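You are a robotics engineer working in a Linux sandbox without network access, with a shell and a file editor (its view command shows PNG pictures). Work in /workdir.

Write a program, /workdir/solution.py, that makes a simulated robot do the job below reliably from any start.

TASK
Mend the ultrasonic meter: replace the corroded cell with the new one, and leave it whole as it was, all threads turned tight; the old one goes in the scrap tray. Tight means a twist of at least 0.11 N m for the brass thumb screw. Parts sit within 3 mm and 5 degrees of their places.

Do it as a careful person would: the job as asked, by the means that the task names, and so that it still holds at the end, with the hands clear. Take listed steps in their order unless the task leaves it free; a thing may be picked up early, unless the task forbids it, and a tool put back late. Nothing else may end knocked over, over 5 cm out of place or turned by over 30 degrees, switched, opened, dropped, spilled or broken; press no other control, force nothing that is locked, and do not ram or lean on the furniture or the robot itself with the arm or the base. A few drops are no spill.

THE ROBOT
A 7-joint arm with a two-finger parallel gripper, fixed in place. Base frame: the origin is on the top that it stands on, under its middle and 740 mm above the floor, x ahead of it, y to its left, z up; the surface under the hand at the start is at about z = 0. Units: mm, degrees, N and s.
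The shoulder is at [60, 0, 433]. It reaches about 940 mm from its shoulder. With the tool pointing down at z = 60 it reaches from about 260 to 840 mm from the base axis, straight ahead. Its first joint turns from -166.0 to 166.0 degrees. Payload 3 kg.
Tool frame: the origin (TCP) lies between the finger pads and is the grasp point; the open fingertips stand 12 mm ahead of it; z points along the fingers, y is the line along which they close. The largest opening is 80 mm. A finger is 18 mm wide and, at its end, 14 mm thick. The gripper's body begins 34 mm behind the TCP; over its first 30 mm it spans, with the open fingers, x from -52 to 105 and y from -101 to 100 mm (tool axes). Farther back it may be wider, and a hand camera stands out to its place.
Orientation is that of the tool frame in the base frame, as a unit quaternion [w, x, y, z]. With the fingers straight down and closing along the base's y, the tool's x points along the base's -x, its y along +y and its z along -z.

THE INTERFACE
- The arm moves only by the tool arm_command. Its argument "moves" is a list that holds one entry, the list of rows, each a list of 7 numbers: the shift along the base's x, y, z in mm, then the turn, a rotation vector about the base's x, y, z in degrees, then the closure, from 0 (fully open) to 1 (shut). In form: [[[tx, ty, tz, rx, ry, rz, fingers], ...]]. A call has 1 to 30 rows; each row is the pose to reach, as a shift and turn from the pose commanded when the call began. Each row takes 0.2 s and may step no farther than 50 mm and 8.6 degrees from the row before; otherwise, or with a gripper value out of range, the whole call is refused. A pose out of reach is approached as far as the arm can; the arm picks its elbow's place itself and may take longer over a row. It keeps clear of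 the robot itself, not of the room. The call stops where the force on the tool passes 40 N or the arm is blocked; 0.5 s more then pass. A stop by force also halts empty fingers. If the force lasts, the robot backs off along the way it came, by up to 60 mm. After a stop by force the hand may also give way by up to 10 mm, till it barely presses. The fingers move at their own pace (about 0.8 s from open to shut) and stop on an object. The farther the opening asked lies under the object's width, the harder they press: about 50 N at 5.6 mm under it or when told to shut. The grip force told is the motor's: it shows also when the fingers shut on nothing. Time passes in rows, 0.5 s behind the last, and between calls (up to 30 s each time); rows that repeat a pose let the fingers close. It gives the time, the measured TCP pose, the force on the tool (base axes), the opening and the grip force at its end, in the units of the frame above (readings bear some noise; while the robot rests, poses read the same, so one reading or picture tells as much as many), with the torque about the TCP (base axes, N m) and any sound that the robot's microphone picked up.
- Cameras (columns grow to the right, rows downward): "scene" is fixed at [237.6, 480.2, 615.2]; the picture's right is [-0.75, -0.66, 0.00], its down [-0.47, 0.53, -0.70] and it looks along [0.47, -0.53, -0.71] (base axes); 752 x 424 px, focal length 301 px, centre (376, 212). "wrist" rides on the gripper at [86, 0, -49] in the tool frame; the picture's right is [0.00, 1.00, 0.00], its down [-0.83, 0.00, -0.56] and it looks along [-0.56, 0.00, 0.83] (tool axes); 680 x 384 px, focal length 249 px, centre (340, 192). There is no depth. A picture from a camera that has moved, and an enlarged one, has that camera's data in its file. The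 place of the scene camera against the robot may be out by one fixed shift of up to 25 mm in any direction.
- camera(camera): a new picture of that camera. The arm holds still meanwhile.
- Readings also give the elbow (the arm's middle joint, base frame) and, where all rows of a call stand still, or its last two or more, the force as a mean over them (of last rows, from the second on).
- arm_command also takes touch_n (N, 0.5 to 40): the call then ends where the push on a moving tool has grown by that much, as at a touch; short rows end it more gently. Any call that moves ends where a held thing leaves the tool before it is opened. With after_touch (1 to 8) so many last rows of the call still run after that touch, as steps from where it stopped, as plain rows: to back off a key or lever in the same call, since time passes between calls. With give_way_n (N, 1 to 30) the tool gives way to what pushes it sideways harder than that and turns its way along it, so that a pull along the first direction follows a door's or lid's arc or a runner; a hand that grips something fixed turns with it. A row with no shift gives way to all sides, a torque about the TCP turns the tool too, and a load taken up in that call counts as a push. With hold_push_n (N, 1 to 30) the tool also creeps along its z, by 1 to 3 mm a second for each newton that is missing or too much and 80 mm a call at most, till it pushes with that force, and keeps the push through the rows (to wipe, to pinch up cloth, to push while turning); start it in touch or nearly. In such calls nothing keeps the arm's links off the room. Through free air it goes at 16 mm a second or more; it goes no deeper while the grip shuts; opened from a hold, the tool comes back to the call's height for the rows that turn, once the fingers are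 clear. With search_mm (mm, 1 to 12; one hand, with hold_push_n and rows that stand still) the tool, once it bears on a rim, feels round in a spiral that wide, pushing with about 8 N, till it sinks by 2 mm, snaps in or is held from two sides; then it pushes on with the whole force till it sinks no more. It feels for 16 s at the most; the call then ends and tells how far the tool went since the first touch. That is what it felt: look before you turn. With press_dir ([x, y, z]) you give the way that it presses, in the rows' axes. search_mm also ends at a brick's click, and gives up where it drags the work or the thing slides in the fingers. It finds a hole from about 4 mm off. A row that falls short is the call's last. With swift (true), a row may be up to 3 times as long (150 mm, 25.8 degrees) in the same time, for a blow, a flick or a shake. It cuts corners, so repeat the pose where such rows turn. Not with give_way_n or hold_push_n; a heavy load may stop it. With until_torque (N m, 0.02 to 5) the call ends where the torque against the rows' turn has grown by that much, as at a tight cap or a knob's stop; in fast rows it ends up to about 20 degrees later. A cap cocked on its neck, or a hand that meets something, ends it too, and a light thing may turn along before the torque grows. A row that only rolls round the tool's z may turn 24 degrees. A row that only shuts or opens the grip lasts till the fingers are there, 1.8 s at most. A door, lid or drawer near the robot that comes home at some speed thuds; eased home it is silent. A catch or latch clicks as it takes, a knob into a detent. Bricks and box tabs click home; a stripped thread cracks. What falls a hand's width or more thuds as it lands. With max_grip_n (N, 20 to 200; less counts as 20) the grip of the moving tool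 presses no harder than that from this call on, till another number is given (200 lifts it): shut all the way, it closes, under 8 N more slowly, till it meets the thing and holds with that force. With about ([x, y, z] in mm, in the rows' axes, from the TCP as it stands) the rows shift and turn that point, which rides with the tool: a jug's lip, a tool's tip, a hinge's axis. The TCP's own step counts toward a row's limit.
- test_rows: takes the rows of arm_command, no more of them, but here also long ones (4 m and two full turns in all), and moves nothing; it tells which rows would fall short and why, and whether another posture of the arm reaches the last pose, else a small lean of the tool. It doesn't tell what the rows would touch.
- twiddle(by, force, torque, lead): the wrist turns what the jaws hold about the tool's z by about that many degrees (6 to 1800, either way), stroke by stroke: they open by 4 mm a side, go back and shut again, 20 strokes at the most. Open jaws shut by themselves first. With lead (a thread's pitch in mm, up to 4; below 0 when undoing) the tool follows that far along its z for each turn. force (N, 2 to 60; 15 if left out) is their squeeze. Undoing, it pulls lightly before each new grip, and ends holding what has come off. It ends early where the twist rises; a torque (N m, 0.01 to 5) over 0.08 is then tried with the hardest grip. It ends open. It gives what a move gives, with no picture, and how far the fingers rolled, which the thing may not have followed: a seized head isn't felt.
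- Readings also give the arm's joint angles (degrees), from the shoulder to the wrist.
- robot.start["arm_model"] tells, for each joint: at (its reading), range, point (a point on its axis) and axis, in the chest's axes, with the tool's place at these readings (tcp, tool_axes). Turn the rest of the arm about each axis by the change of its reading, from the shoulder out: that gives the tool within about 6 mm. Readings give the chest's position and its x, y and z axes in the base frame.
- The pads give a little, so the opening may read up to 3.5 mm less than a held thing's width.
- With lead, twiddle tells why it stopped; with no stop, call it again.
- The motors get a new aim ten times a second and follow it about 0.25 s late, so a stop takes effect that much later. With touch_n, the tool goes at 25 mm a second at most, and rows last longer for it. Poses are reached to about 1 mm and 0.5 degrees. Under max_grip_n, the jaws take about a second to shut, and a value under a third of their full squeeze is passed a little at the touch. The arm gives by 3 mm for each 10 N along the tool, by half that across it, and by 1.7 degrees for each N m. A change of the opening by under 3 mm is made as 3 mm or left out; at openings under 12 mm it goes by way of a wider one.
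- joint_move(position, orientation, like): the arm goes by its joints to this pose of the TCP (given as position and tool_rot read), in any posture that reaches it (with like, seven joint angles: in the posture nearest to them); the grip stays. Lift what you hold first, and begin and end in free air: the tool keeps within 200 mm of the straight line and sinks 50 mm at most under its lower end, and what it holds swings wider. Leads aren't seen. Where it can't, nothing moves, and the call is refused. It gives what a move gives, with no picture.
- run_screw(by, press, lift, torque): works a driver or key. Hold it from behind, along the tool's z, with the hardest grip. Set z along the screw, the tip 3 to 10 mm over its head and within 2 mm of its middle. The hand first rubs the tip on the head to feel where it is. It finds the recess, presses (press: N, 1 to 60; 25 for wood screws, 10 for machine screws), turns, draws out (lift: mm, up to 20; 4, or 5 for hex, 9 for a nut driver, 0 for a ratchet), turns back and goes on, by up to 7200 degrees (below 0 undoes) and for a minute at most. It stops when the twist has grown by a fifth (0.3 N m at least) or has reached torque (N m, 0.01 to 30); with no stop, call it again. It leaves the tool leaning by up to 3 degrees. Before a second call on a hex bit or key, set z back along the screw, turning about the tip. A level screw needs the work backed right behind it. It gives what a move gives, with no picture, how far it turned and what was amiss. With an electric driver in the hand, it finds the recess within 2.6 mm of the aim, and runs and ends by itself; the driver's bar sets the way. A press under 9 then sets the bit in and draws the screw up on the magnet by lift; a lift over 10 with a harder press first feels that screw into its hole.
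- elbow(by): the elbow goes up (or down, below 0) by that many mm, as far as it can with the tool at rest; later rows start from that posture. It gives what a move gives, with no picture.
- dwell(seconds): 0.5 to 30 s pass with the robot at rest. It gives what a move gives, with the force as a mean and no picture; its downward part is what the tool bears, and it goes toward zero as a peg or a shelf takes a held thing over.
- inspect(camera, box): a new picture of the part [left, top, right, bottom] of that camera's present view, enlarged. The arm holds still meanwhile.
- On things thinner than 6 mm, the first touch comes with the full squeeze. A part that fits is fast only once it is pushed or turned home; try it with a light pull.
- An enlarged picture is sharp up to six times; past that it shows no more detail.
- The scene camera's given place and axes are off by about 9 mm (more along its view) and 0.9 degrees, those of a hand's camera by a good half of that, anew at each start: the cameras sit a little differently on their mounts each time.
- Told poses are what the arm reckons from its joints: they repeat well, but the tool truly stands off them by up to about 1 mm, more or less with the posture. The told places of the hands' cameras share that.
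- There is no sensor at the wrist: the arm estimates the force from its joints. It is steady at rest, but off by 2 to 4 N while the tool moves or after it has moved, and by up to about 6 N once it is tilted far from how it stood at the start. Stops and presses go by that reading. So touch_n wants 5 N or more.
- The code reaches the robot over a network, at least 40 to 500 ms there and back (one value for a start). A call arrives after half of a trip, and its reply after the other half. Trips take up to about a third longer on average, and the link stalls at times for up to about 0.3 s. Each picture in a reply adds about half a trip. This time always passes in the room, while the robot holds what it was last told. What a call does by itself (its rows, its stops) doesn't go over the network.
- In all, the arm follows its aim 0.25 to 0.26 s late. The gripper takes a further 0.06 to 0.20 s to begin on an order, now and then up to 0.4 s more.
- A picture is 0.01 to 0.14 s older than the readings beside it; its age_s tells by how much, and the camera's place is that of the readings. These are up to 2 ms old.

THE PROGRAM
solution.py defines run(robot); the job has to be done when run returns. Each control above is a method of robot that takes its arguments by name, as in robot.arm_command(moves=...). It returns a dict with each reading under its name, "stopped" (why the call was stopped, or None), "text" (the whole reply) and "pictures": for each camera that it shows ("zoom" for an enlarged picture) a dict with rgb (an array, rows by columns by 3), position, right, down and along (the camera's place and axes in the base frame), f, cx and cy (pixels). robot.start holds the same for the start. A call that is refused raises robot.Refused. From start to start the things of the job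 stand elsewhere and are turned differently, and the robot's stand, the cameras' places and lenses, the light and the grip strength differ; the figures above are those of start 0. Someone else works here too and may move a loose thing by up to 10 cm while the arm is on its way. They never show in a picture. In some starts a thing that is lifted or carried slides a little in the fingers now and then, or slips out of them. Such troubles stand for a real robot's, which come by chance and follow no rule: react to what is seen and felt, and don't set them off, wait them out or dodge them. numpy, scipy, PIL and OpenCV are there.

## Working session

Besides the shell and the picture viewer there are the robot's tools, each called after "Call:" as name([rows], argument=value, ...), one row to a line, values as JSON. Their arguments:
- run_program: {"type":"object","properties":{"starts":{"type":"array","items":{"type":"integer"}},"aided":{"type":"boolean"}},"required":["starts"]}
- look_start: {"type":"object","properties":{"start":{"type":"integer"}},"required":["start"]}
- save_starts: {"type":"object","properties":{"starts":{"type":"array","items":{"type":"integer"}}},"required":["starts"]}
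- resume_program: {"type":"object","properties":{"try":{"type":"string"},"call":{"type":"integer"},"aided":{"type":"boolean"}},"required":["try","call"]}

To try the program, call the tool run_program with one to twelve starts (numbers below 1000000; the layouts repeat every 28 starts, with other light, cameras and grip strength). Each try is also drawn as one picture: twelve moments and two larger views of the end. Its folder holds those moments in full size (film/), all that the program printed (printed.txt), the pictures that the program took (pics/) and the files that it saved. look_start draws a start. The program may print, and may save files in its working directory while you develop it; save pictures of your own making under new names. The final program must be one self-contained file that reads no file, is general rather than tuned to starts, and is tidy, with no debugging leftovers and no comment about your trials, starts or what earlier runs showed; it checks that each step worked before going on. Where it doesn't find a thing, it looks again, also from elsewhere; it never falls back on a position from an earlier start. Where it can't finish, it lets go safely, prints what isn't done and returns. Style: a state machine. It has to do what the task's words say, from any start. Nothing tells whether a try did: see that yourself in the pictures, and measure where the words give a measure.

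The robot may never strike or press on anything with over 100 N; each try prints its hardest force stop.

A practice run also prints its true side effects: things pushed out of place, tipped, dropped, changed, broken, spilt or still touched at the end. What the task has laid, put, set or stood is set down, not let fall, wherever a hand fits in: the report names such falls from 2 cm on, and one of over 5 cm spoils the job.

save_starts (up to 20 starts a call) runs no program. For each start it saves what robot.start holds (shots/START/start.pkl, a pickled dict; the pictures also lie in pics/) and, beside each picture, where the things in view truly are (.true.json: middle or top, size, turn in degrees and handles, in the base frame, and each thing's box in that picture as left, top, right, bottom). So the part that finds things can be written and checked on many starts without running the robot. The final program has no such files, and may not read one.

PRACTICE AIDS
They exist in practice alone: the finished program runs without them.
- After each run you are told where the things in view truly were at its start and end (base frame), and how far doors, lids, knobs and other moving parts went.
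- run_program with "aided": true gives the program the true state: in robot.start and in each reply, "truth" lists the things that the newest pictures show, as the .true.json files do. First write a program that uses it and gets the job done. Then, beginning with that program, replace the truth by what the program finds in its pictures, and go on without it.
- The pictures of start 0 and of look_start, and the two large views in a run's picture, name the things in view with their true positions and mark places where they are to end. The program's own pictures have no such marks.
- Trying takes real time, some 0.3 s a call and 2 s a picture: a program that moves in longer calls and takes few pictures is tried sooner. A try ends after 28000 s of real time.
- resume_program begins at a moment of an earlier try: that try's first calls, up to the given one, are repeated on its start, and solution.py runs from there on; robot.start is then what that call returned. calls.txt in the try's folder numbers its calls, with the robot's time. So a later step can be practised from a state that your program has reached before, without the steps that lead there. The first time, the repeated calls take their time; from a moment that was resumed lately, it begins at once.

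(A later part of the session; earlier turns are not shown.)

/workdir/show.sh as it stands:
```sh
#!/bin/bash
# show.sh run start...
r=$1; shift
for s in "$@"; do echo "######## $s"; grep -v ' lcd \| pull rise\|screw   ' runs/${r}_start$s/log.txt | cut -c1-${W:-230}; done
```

View /workdir/pics/t.png

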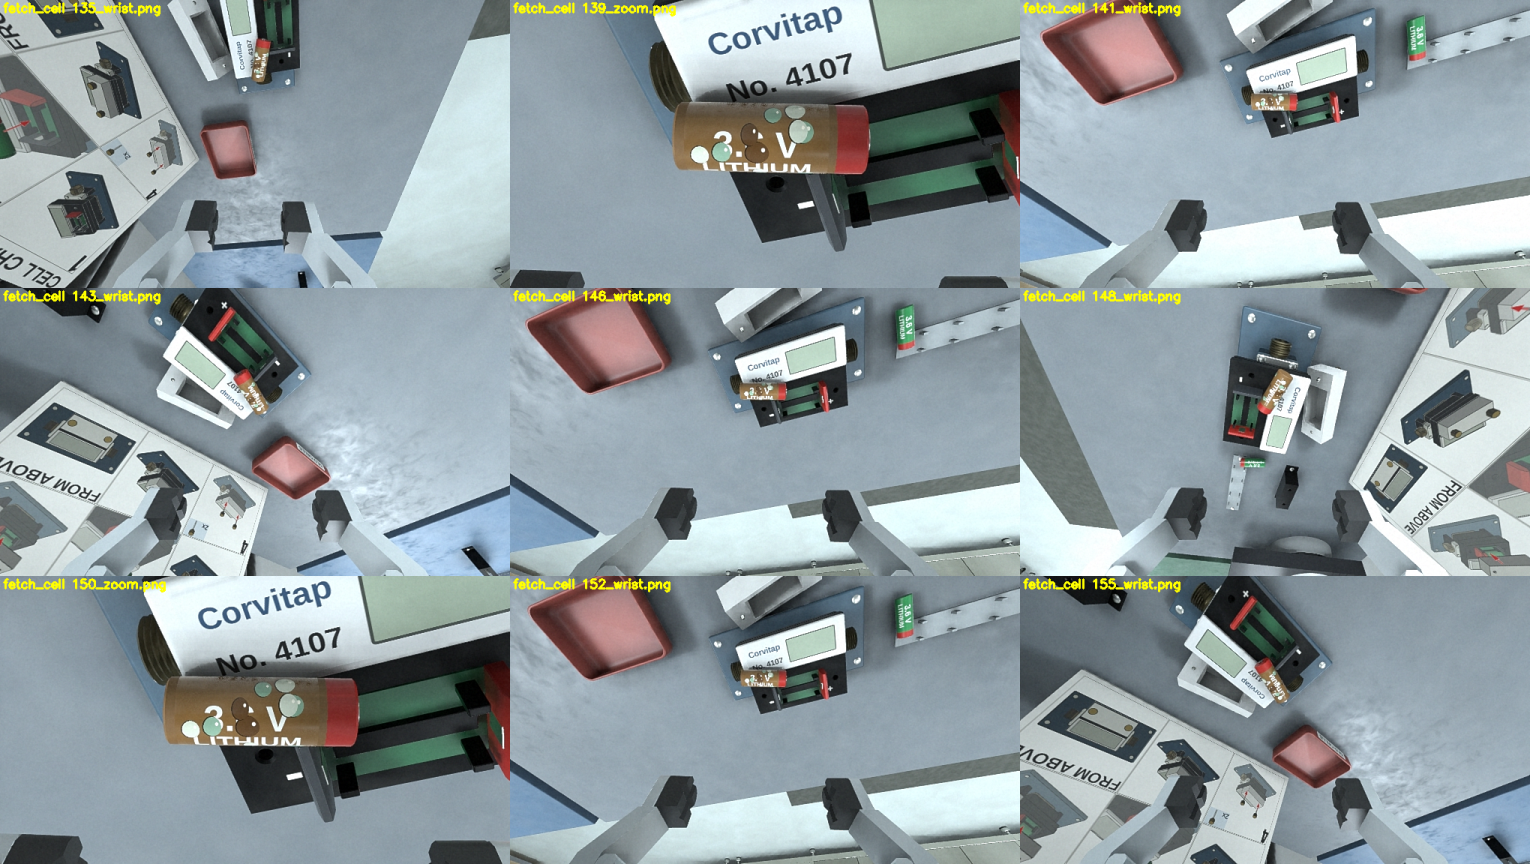

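```bash
cd /workdir && for s in 33 40; do W=200 ./show.sh 038 $s | awk '/== bin_old_cell/{f=1} f' | head -34; done; W=200 ./show.sh 038 38 | awk '/DROP new/{f=1} f' | head -12;  W=200 ./show.sh 038 38 | grep -B6 -A12 'fine' | tail -22
```

```text
 217.4 == bin_old_cell (call 102)
     DROP old cell [701.0, 177.4, 162.2]
       !! Dropped ('old cell',) at ['bin_old_cell:1467', 'travel:1080', 'move:894', 'follow:886', 'rows:876']
 222.7 == back_off (call 104)
 225.2 == fetch_cell (call 106)
 226.6 rough cell=(660.1 194.8 10.5 y177.7 p-2.8 r-0.0) cost=15.50   TRUE oded cell [660.0, 196.0, 13.0] y178.0 t13
 231.1 fine cell=(659.9 195.6 13.1 y177.8 p-0.1 r0.0) share=0.84 cost=12.50 tool=(660.9 220.5 17.6 y177.8 p-0.1 r0.0) opening=76 width=18.00   TRUE oded cell [660.0, 196.0, 13.0] y178.0 t13
 241.9 == bin_old_cell (call 115)
 244.4 seen tray=None   TRUE crap tray [726.0, 129.0, 116.0] y176.0 t1
 244.4 == bin_old_cell (call 117)
       !! Unfinished ('the scrap tray was not found',) at ['bin_old_cell:1465', 'search:1106']
 295.8 == back_off (call 141)
 297.5 == lay_cell_down (call 142)
     #144 arm_command t304.6 p[640.1, 231.8, 17.4] F[-1.5, -1.6, 2.7] w20.0 g42.0 J7 43 stopped in row 7: the force on the tool changed by as much as was aske 
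 308.0 end meter=(439.4 291.4 0.0 y-180.0 p0.0 r0.0)   TRUE ery cover [441.0, 237.0, 98.0] y-179.0 t0
 234.5 == bin_old_cell (call 102)
     DROP old cell [676.1, -372.4, 162.2]
       !! Dropped ('old cell',) at ['bin_old_cell:1467', 'travel:1080', 'move:894', 'follow:886', 'rows:876']
 240.1 == back_off (call 104)
 242.9 == fetch_cell (call 106)
 244.4 rough cell=(669.4 -341.0 10.3 y129.1 p-4.5 r-0.1) cost=14.00   TRUE oded cell [668.0, -340.0, 13.0] y132.0 t29
 248.9 fine cell=(668.6 -339.8 12.7 y132.1 p-0.4 r0.0) share=0.75 cost=11.00 tool=(676.0 -347.9 17.3 y132.1 p-0.4 r0.0) opening=25 width=18.00   TRUE oded cell [668.0, -340.0, 13.0] y132.0 t29
 256.4 == bin_old_cell (call 115)
 258.6 seen tray=(664.8 -351.9 0.0 y135.3 p-0.0 r-0.0)   TRUE crap tray [665.0, -353.0, 15.0] y135.0 t0
 266.9 == check_tray (call 121)
 268.2 binned old=(665.4 -351.8 16.3 y135.6 p-0.0 r0.1) area=600   TRUE oded cell [664.0, -352.0, 13.0] y135.0 t36
 268.2 == fetch_cell (call 123)
 272.1 rough cell=(506.5 24.7 10.5 y5.7 p-2.6 r0.0) cost=12.00   TRUE new cell [507.0, 23.0, 11.0] y6.0 t6
 275.6 fine cell=(505.3 24.6 12.1 y5.7 p-6.2 r0.0) share=0.95 cost=10.50 tool=(505.8 24.6 16.6 y160.6 p5.6 r-2.6) opening=40 width=18.00   TRUE new cell [507.0, 23.0, 11.0] y6.0 t6
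 282.9 == insert_cell (call 132)
     DROP new cell [585.7, -42.5, 129.7]
       !! Dropped ('new cell',) at ['insert_cell:1511', 'travel:1080', 'move:894', 'follow:886', 'rows:876']
 288.5 == back_off (call 134)
 291.3 == fetch_cell (call 136)
 292.8 rough cell=(579.5 -104.7 92.8 y135.1 p0.1 r0.0) cost=None   TRUE new cell [598.0, 49.0, 9.0] y71.0 t30
 304.4 == fetch_cell (call 141)
 308.0 rough cell=(598.1 48.9 10.5 y71.7 p-1.0 r-0.0) cost=10.50   TRUE new cell [598.0, 49.0, 9.0] y71.0 t30
 312.2 fine cell=(598.0 49.4 9.6 y70.8 p-0.5 r0.0) share=0.92 cost=10.50 tool=(598.0 49.5 14.1 y-134.2 p0.5 r-0.2) opening=40 width=18.00   TRUE new cell [598.0, 49.0, 9.0] y71.0 t30
 319.4 == insert_cell (call 150)
 323.8 held cell=(619.5 -69.7 124.0 y134.4 p0.3 r6.8) guess=(620.3 -71.1 124.5 y135.0 p-0.1 r6.8)   TRUE new cell [619.0, -71.0, 124.0] y135.0 t16
 325.9 held cell=(588.9 -104.1 125.5 y135.5 p-0.1 r7.1) guess=(588.3 -104.2 125.5 y135.3 p0.1 r7.1)   TRUE new cell [588.0, -105.0, 126.0] y135.0 t15
 327.4 held cell=(588.2 -103.4 112.7 y135.2 p-0.2 r7.1) guess=(588.3 -102.9 112.4 y135.0 p0.0 r7.1)   TRUE new cell [588.0, -104.0, 113.0] y135.0 t15
 331.8 pressed cell=(589.4 -103.8 90.8 y135.0 p-0.4 r7.0) force=[-4.3, 0.4, 14.2]   TRUE new cell [589.0, -104.0, 91.0] y135.0 t16
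 335.1 == check_cell (call 161)
 347.6 seated proud=-0.99 cell=(588.1 -103.3 92.0 y135.1 p-0.9 r-0.0)   TRUE new cell [588.0, -104.0, 91.0] y135.0 t16
 347.6 == fetch_cover (call 168)
 352.1 seen cover=(547.7 -143.2 83.7 y135.1 p-0.1 r0.2)   TRUE ery cover [548.0, -144.0, 98.0] y135.0 t0
 362.3 == seat_cover (call 177)
 362.3 held cover=(547.9 -142.9 108.5 y135.1 p-0.0 r-0.3) guess=(547.6 -143.0 108.2 y135.0 p-0.3 r0.1)   TRUE ery cover [548.0, -144.0, 122.0] y135.0 t0
     DROP new cell [490.9, 342.6, 100.9]
       !! Dropped ('new cell',) at ['insert_cell:1518', 'feel:900', 'follow:886', 'rows:876']
 292.9 == back_off (call 140)
 295.7 == fetch_cell (call 142)
 297.2 rough cell=(492.2 342.3 93.8 y179.7 p-0.8 r-0.0) cost=5.50   TRUE new cell [490.0, 342.0, 98.0] y-180.0 t7
 300.5 == fetch_cell (call 147)
 302.8 rough cell=(493.3 342.4 93.9 y179.8 p-4.4 r-0.0) cost=5.50   TRUE new cell [490.0, 342.0, 98.0] y-180.0 t7
 305.0 == fetch_cell (call 151)
 307.4 rough cell=(493.4 342.6 93.2 y179.7 p-4.6 r-0.0) cost=5.50   TRUE new cell [490.0, 342.0, 98.0] y-180.0 t7
 309.7 == fetch_cell (call 155)
 312.0 rough cell=(493.3 342.3 93.8 y179.6 p-3.8 r-0.0) cost=5.50   TRUE new cell [490.0, 342.0, 98.0] y-180.0 t7
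 314.2 == fetch_cell (call 159)
 302.8 rough cell=(493.3 342.4 93.9 y179.8 p-4.4 r-0.0) cost=5.50   TRUE new cell [490.0, 342.0, 98.0] y-180.0 t7
 305.0 == fetch_cell (call 151)
--
 367.7 == fetch_cell (call 207)
 370.1 rough cell=(493.0 342.5 93.8 y-180.0 p-3.4 r0.0) cost=5.50   TRUE new cell [490.0, 342.0, 98.0] y-180.0 t7
 372.2 == fetch_cell (call 211)
 374.5 rough cell=(493.0 342.6 93.9 y179.9 p-4.1 r-0.0) cost=5.50   TRUE new cell [490.0, 342.0, 98.0] y-180.0 t7
 376.6 == fetch_cell (call 215)
 378.8 rough cell=(491.3 342.3 93.7 y179.5 p3.1 r0.0) cost=5.50   TRUE new cell [490.0, 342.0, 98.0] y-180.0 t7
 381.3 fine cell=(490.6 342.2 97.9 y-179.8 p-0.6 r0.0) share=0.89 cost=5.50 tool=(490.5 342.2 102.4 y-179.8 p-0.6 r0.0) opening=25 width=18.00   TRUE new cell [490.0, 342.0, 98.0] y-180.0 t7
 388.6 == insert_cell (call 223)
 390.3 held cell=(490.1 386.8 125.0 y-180.0 p-0.3 r6.9) guess=(490.4 387.4 124.9 y-179.8 p-0.1 r6.9)   TRUE new cell [489.0, 387.0, 125.0] y180.0 t14
 392.4 held cell=(489.9 341.8 124.4 y179.9 p0.1 r7.1) guess=(490.6 341.5 124.5 y179.9 p0.0 r7.1)   TRUE new cell [489.0, 342.0, 125.0] y180.0 t14
 393.8 held cell=(490.8 342.1 112.1 y179.9 p0.0 r7.0) guess=(490.4 342.1 111.9 y179.9 p0.1 r7.0)   TRUE new cell [490.0, 342.0, 113.0] y180.0 t14
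 398.2 pressed cell=(491.2 342.1 90.5 y179.8 p-0.1 r7.0) force=[-6.0, -5.4, 13.6]   TRUE new cell [490.0, 342.0, 91.0] y180.0 t14
 402.0 == check_cell (call 234)
 409.3 seated proud=-0.39 cell=(490.6 341.9 91.7 y179.8 p-0.9 r-0.0)   TRUE new cell [490.0, 342.0, 91.0] y180.0 t15
 409.3 == fetch_cover (call 240)
 414.1 seen cover=(490.3 285.3 83.8 y-180.0 p-0.1 r-0.2)   TRUE ery cover [490.0, 285.0, 98.0] y-180.0 t0
 422.5 == seat_cover (call 249)
 422.5 held cover=(490.3 285.0 107.5 y-179.9 p0.0 r-0.1) guess=(490.2 285.3 108.0 y179.9 p-0.2 r-0.2)   TRUE ery cover [490.0, 285.0, 122.0] y-180.0 t0
 429.9 held cover=(490.8 341.4 107.8 y-179.9 p0.3 r-0.2) guess=(490.8 341.9 107.8 y-179.9 p0.0 r-0.1)   TRUE ery cover [490.0, 342.0, 122.0] y-180.0 t0
```

```bash
cd /workdir && grep -l Dropped runs/0[12]*/log.txt runs/03[0-7]*/log.txt 2>/dev/null | while read f; do if ! grep -q DROP $f; then echo "## $f"; grep -B3 -A4 '!! Dropped' $f | cut -c1-200; fi; done
```

```text
## runs/023_start7/log.txt
 206.3 == fetch_cover (call 77)
 215.3 seen cover=(104.8 587.6 77.6 y-135.0 p0.0 r0.1) share=0.99   TRUE ery cover [105.0, 588.0, 92.0] y-135.0 t0
     #86 arm_command t224.2 p[105.3, 587.2, 130.8] F[2.1, -0.9, -0.3] w22.0 g0.0 J7 -125 stopped in row 4: the held thing left the tool; the commanded pose is  
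       !! Dropped ('cover',) at ['fetch_cover:1275', 'move:853', 'follow:845', 'rows:835']
 224.2 == back_off (call 86)
 227.4 == fetch_cover (call 88)
 233.1 seen cover=(105.6 587.8 77.6 y-135.5 p0.1 r0.1) share=0.99   TRUE ery cover [106.0, 588.0, 92.0] y-136.0 t0
 242.1 == park_cover (call 98)
--
 309.5 == insert_cell (call 126)
 309.5 == lay_cell_down (call 126)
     #127 arm_command t312.8 p[-8.1, 417.2, 39.2] F[0.9, -1.4, -1.2] w32.2 g0.1 J7 -163 stopped in row 11: the held thing left the tool; the commanded pose is 
       !! Dropped ('new cell',) at ['lay_cell_down:1421', 'travel:1035', 'move:853', 'follow:845', 'rows:835']
 312.8 == back_off (call 127)
 316.0 == fetch_cell (call 129)
 318.3 rough cell=(-5.7 423.1 11.6 y-139.3 p-3.2 r0.1) cost=8.00   TRUE new cell [-5.0, 424.0, 9.0] y-138.0 t8
 322.5 fine cell=(-5.5 423.5 9.5 y-138.6 p-0.2 r0.0) share=0.87 cost=9.50 tool=(-8.5 420.9 17.0 y41.4 p0.2 r-0.0) opening=34 width=18.00   TRUE new cell [-5.0, 424.0, 9.0] y-138.0 t8
## runs/035_start16/log.txt
 277.0 == seat_cover (call 146)
 277.0 held cover=(490.5 284.5 107.6 y-179.9 p-0.0 r-0.3) guess=(490.4 285.0 108.0 y179.8 p-0.2 r-0.1)   TRUE ery cover [490.0, 284.0, 122.0] y180.0 t0
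     #149 arm_command t279.9 p[490.3, 311.8, 131.6] F[0.2, -2.4, 0.8] w17.6 g0.0 J7 15 stopped in row 7: the held thing left the tool; the commanded pose is  
       !! Dropped ('cover',) at ['seat_cover:1380', 'set_cover_down:1360', 'ease_cover:1347', 'feel:899', 'follow:885', 'rows:875']
 279.9 == back_off (call 149)
 282.6 == fetch_cover (call 151)
 287.2 seen cover=(488.9 301.9 86.2 y179.3 p-0.1 r10.3)   TRUE ery cover [489.0, 304.0, 100.0] y179.0 t10
 295.7 == seat_cover (call 161)
## runs/037_start11/log.txt
 218.2 seen cover=(215.2 489.1 83.5 y-90.2 p-0.0 r0.2)   TRUE ery cover [215.0, 489.0, 98.0] y-90.0 t0
 218.2 == pull_old_cell (call 96)
     #101 arm_command t227.1 p[156.3, 489.9, 120.6] F[1.5, -0.5, 0.4] w0.0 g32.4 J7 -15 stopped in row 8: the held thing left the tool; the commanded pose is  
       !! Dropped ('old cell',) at ['pull_old_cell:1444', 'move:893', 'follow:885', 'rows:875']
 227.1 == back_off (call 101)
 230.1 == fetch_cell (call 103)
 231.6 rough cell=(157.6 490.2 92.4 y-89.1 p4.7 r-0.0) cost=7.00   TRUE oded cell [158.0, 490.0, 97.0] y-90.0 t45
 235.0 fine cell=(157.9 489.4 97.7 y-89.8 p0.1 r0.0) share=0.85 cost=5.50 tool=(157.9 489.4 102.2 y-89.8 p0.1 r0.0) opening=25 width=18.00   TRUE oded cell [158.0, 490.0, 97.0] y-90.0 t45
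--
 289.4 fine cell=(16.8 485.8 9.0 y-90.1 p-0.0 r0.0) share=0.92 cost=4.50 tool=(16.8 485.8 13.5 y-90.1 p-0.0 r0.0) opening=34 width=18.00   TRUE new cell [17.0, 486.0, 9.0] y-90.0 t0
 296.4 == insert_cell (call 143)
     #144 arm_command t297.9 p[16.8, 486.1, 104.6] F[1.4, -0.7, 0.4] w0.0 g34.4 J7 -15 stopped in row 4: the held thing left the tool; the commanded pose is  
       !! Dropped ('new cell',) at ['insert_cell:1510', 'travel:1079', 'move:893', 'follow:885', 'rows:875']
 297.9 == back_off (call 144)
 300.9 == fetch_cell (call 146)
 302.4 rough cell=(16.2 486.6 9.9 y-90.7 p0.2 r0.0) cost=4.50   TRUE new cell [17.0, 487.0, 9.0] y-90.0 t0
 306.4 fine cell=(16.3 486.8 9.0 y-90.2 p-0.3 r0.0) share=0.93 cost=4.50 tool=(16.3 486.8 13.5 y-90.2 p-0.3 r0.0) opening=34 width=18.00   TRUE new cell [17.0, 487.0, 9.0] y-90.0 t0
--
 335.0 == fetch_cover (call 172)
 340.9 seen cover=(214.9 489.2 83.5 y-90.2 p0.0 r0.2)   TRUE ery cover [215.0, 489.0, 98.0] y-90.0 t0
     #181 arm_command t349.1 p[214.7, 489.7, 131.9] F[1.4, 0.7, -1.2] w13.2 g0.0 J7 -35 stopped in row 4: the held thing left the tool; the commanded pose is  
       !! Dropped ('cover',) at ['fetch_cover:1331', 'move:893', 'follow:885', 'rows:875']
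 349.1 == back_off (call 181)
 352.1 == fetch_cover (call 183)
 357.9 seen cover=(214.5 489.5 83.8 y-90.1 p0.0 r0.2)   TRUE ery cover [215.0, 489.0, 98.0] y-90.0 t0
 366.2 == seat_cover (call 193)
```

```bash
cd /workdir && cat t9.py t7.py ed.py; sed -n 1,80p t2.py; du -sh runs
```

```text
from t2 import *
import os
old={}
exec(''.join(open(f'bak/src_0840/{n}.py').read() for n in ('a_geom','b_view','c_find')),old)
runs=[d for d in sorted(glob.glob('runs/*')) if os.path.exists(d+'/rec.pkl') and d.split('/')[1][:3] in sys.argv[1].split(',')]
tot=Counter()
for d in runs:
    try: r=load_run(d)
    except Exception as e: print(d,e); continue
    for x in r['rec']:
        if x['state'] not in ('survey','fetch_cell','check_tray','check_cell','bin_old_cell') or x['truth'] is None: continue
        if x['state']=='survey' and x['kind']=='inspect': continue
        v=view_of(r,x)
        for name,key in (('new cell','new cell'),('old cell','corroded')):
            if name=='old cell' and x['state']=='bin_old_cell': continue
            t=true_of(x,key); out=[]
            for f in (old['find_cell'],find_cell):
                t0=time.time(); c=f(v,name,r['meter'],r['leaflet']); dt=time.time()-t0
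                if c is None: out.append('miss' if t else 'none')
                elif t is None: out.append('FALSE'+fmt(c))
                else:
                    e=place(c)-t['centre']; ea=wrap(yaw_of(c)-t['yaw'])
                    out.append('ok' if np.linalg.norm(e)<4 and abs(ea)<8 else 'off%s %.0f'%(np.round(e),ea))
            tot[(name,x['state'],out[0][:3],out[1][:3])]+=1
            if out[1] not in('ok','none') and (out[1]!='miss' or out[0]!='miss' or x['state']!='survey'): print(x['file'],x['state'],name,out,'%.1fs'%dt)
for k in sorted(tot): print(k,tot[k])
from t3 import *
rng=np.random.default_rng(int(sys.argv[2])); mode=sys.argv[1]; n=bad=0; t0=time.time(); out=[]
for s in range(28):
    j,_=prepared(s); j.things["cover"]=j.things["cover"] if mode=="moved" else None; c0=j.things['new cell']; M=inverse(j.meter); ob=j.obstacles('new cell','table'); k=0
    while k<int(sys.argv[3]):
        if mode=='moved':
            r=100*np.sqrt(rng.random()); a=rng.random()*2*np.pi; c=level(c0[0,3]+r*np.cos(a),c0[1,3]+r*np.sin(a),9,rng.random()*360)
        else: c=j.meter@level(rng.uniform(-130,130),rng.uniform(-80,120),9,rng.random()*360)
        if gap(pack([(c,CELL_BOX)]),ob)<0:
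            if mode=='moved': continue
            c=raised(c,11.2)
            if gap(pack([(c,CELL_BOX)]),ob)<0 or gap(pack([(raised(c,-1),(-3,3,-3,3,-9,9))]),ob)>0: continue
        k+=1; j.things['new cell']=c; g=j.plan_cell_grasp('new cell'); n+=1
        if g is None: bad+=1; print(s,fmt(M@c),'leaflet y',None if j.leaflet is None else round(-(inverse(j.leaflet)@c)[1,3]),flush=True)
        out.append(g.cost if g else 99)
print(mode,n,bad,np.percentile(out,[50,75,90]),time.time()-t0)
def sub(path, old, new, count=1):
    s=open(path).read(); assert s.count(old)>=1, (path, old); open(path,'w').write(s.replace(old,new) if count==0 else s.replace(old,new,count))
def between(path, a, b, new):
    s=open(path).read(); i=s.index(a); j=s.index(b,i) if b else len(s); open(path,'w').write(s[:i]+new+s[j:])
G,V,F,A,J,Z=('src/%s.py'%n for n in ('a_geom','b_view','c_find','d_arm','e_job','z_dev'))
import time,pickle,json,glob,sys
exec(''.join(open(f'src/{n}.py').read() for n in ('a_geom','b_view','c_find','d_arm')))
def fmt(v):
    return 'None' if v is None else '(%.1f %.1f %.1f y%.1f p%.1f r%.1f)' % (*v[:3, 3], yaw_of(v), np.degrees(np.arcsin(v[2, 0])), np.degrees(np.arcsin(v[2, 1])))
def pic(f):
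    p=json.load(open(f[:-4]+'.json')); p['rgb']=cv2.imread(f)[:,:,::-1].copy(); return p
def draw(view,outline,pose,im=None,col=(0,0,255)):
    im=view.rgb[:,:,::-1].copy() if im is None else im
    if pose is not None:
        p,_=outline(view,pose)
        for u in view.project(apply(pose,p)): cv2.circle(im,(int(round(u[0]*8)),int(round(u[1]*8))),10,col,-1,cv2.LINE_AA,3)
    return im
def sheet(ims,cols,name):
    h=max(i.shape[0] for i in ims); w=max(i.shape[1] for i in ims)
    o=np.zeros((h*((len(ims)+cols-1)//cols),w*cols,3),np.uint8)
    for k,i in enumerate(ims): o[k//cols*h:k//cols*h+i.shape[0],k%cols*w:k%cols*w+i.shape[1]]=i
    cv2.imwrite(name,o)
def label(im,t): cv2.putText(im,t,(4,16),0,.55,(0,255,255),2); return im
if __name__=='__x__':
    e=np.array([2.78,-2.79,-6.75,-0.3,-0.29,-0.29]); meter=level(540.3,192.2,0,179.6)
    d=pickle.load(open('shots/0/start.pkl','rb'))
    class R: start=d
    arm=Arm(R); cast=colour_cast(d['pictures']['wrist']['rgb'])
    def view(f,w):
        p=pic(f); tool=told_pose(p)@inverse(arm.mount)
        return View(p,e,cast,[(tool,grown(b,1)) for b in finger_boxes(w)]),tool
    ims=[]
    for f,w in (('runs/011_start0/pics/142_zoom.png',30),('runs/011_start0/pics/168_wrist.png',56),('runs/008_start0/pics/077_zoom.png',60),('runs/011_start0/pics/172_wrist.png',26)):
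        v,tool=view(f,w); t=time.time(); c=find_cell(v,'green',meter,None)
        c2,sh=fit_outline([v],cell_outline,c,(3,3,2,.01,4,5),(2,1)) if c is not None else (None,0)
        print(f,fmt(c),fmt(c2),sh,time.time()-t); ims.append(draw(v,cell_outline,c2))
    for f,w in (('runs/011_start0/pics/142_zoom.png',30),('runs/008_start0/pics/072_wrist.png',60),('runs/008_start0/pics/075_zoom.png',60),('runs/011_start0/pics/168_wrist.png',56)):
        v,tool=view(f,w); t=time.time(); c=find_cover(v,meter); print(f,fmt(c),time.time()-t); ims.append(draw(v,cover_outline,c))
    for f in ('runs/011_start0/pics/148_zoom.png','runs/011_start0/pics/152_zoom.png','runs/011_start0/pics/164_zoom.png'):
        v,tool=view(f,44.4); t=time.time(); c=fit_held_cover(v,tool@DOWN@motion(z=-23)); print(f,fmt(tool),fmt(c),time.time()-t); ims.append(draw(v,cover_outline,c))
    v,tool=view('runs/009_start0/pics/096_zoom.png',16.6); c=fit_held_cell(v,'brass',tool@DOWN@motion(z=-3)); print(fmt(tool),fmt(c)); ims.append(draw(v,cell_outline,c))
    v,tool=view('runs/009_start0/pics/104_wrist.png',40); print(fmt(find_tray(v)))
    sheet(ims,3,'pics/t.png')
def load_run(d):
    r=pickle.load(open(d+'/rec.pkl','rb')); fs=sorted(f for f in glob.glob(d+'/pics/*.png') if not f.split('/')[-1].startswith('000'))
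    assert len(fs)==len(r['rec']),(len(fs),len(r['rec']))
    for f,x in zip(fs,r['rec']): x['file']=f
    return r
def tool_of(reading):
    w,x,y,z=reading['tool_rot']; p=np.eye(4); p[:3,:3]=Rotation.from_quat([x,y,z,w]).as_matrix(); p[:3,3]=reading['position']; return p
def view_of(r,x):
    p=dict(x['pic']); p['rgb']=cv2.imread(x['file'])[:,:,::-1].copy(); tool=tool_of(x['reading'])
    if x['cam']=='scene': return View(p)
    return View(p,r['mount'],r['cast'],[(tool,grown(b,1)) for b in finger_boxes(x['reading']['grip_width'])])
def true_of(x,name):
    for t in x['truth'] or []:
        if name in t['name'] and 'centre' in t: return t
def wire(view,pose,box,im,col=(0,255,0)):
    c=view.project(apply(pose,corners_of(box)))
    for i in range(8):
        for b in (1,2,4):
            if not i&b: cv2.line(im,tuple(int(round(v*8)) for v in c[i]),tuple(int(round(v*8)) for v in c[i|b]),col,1,cv2.LINE_AA,3)
    return im
1.2G	runs
```

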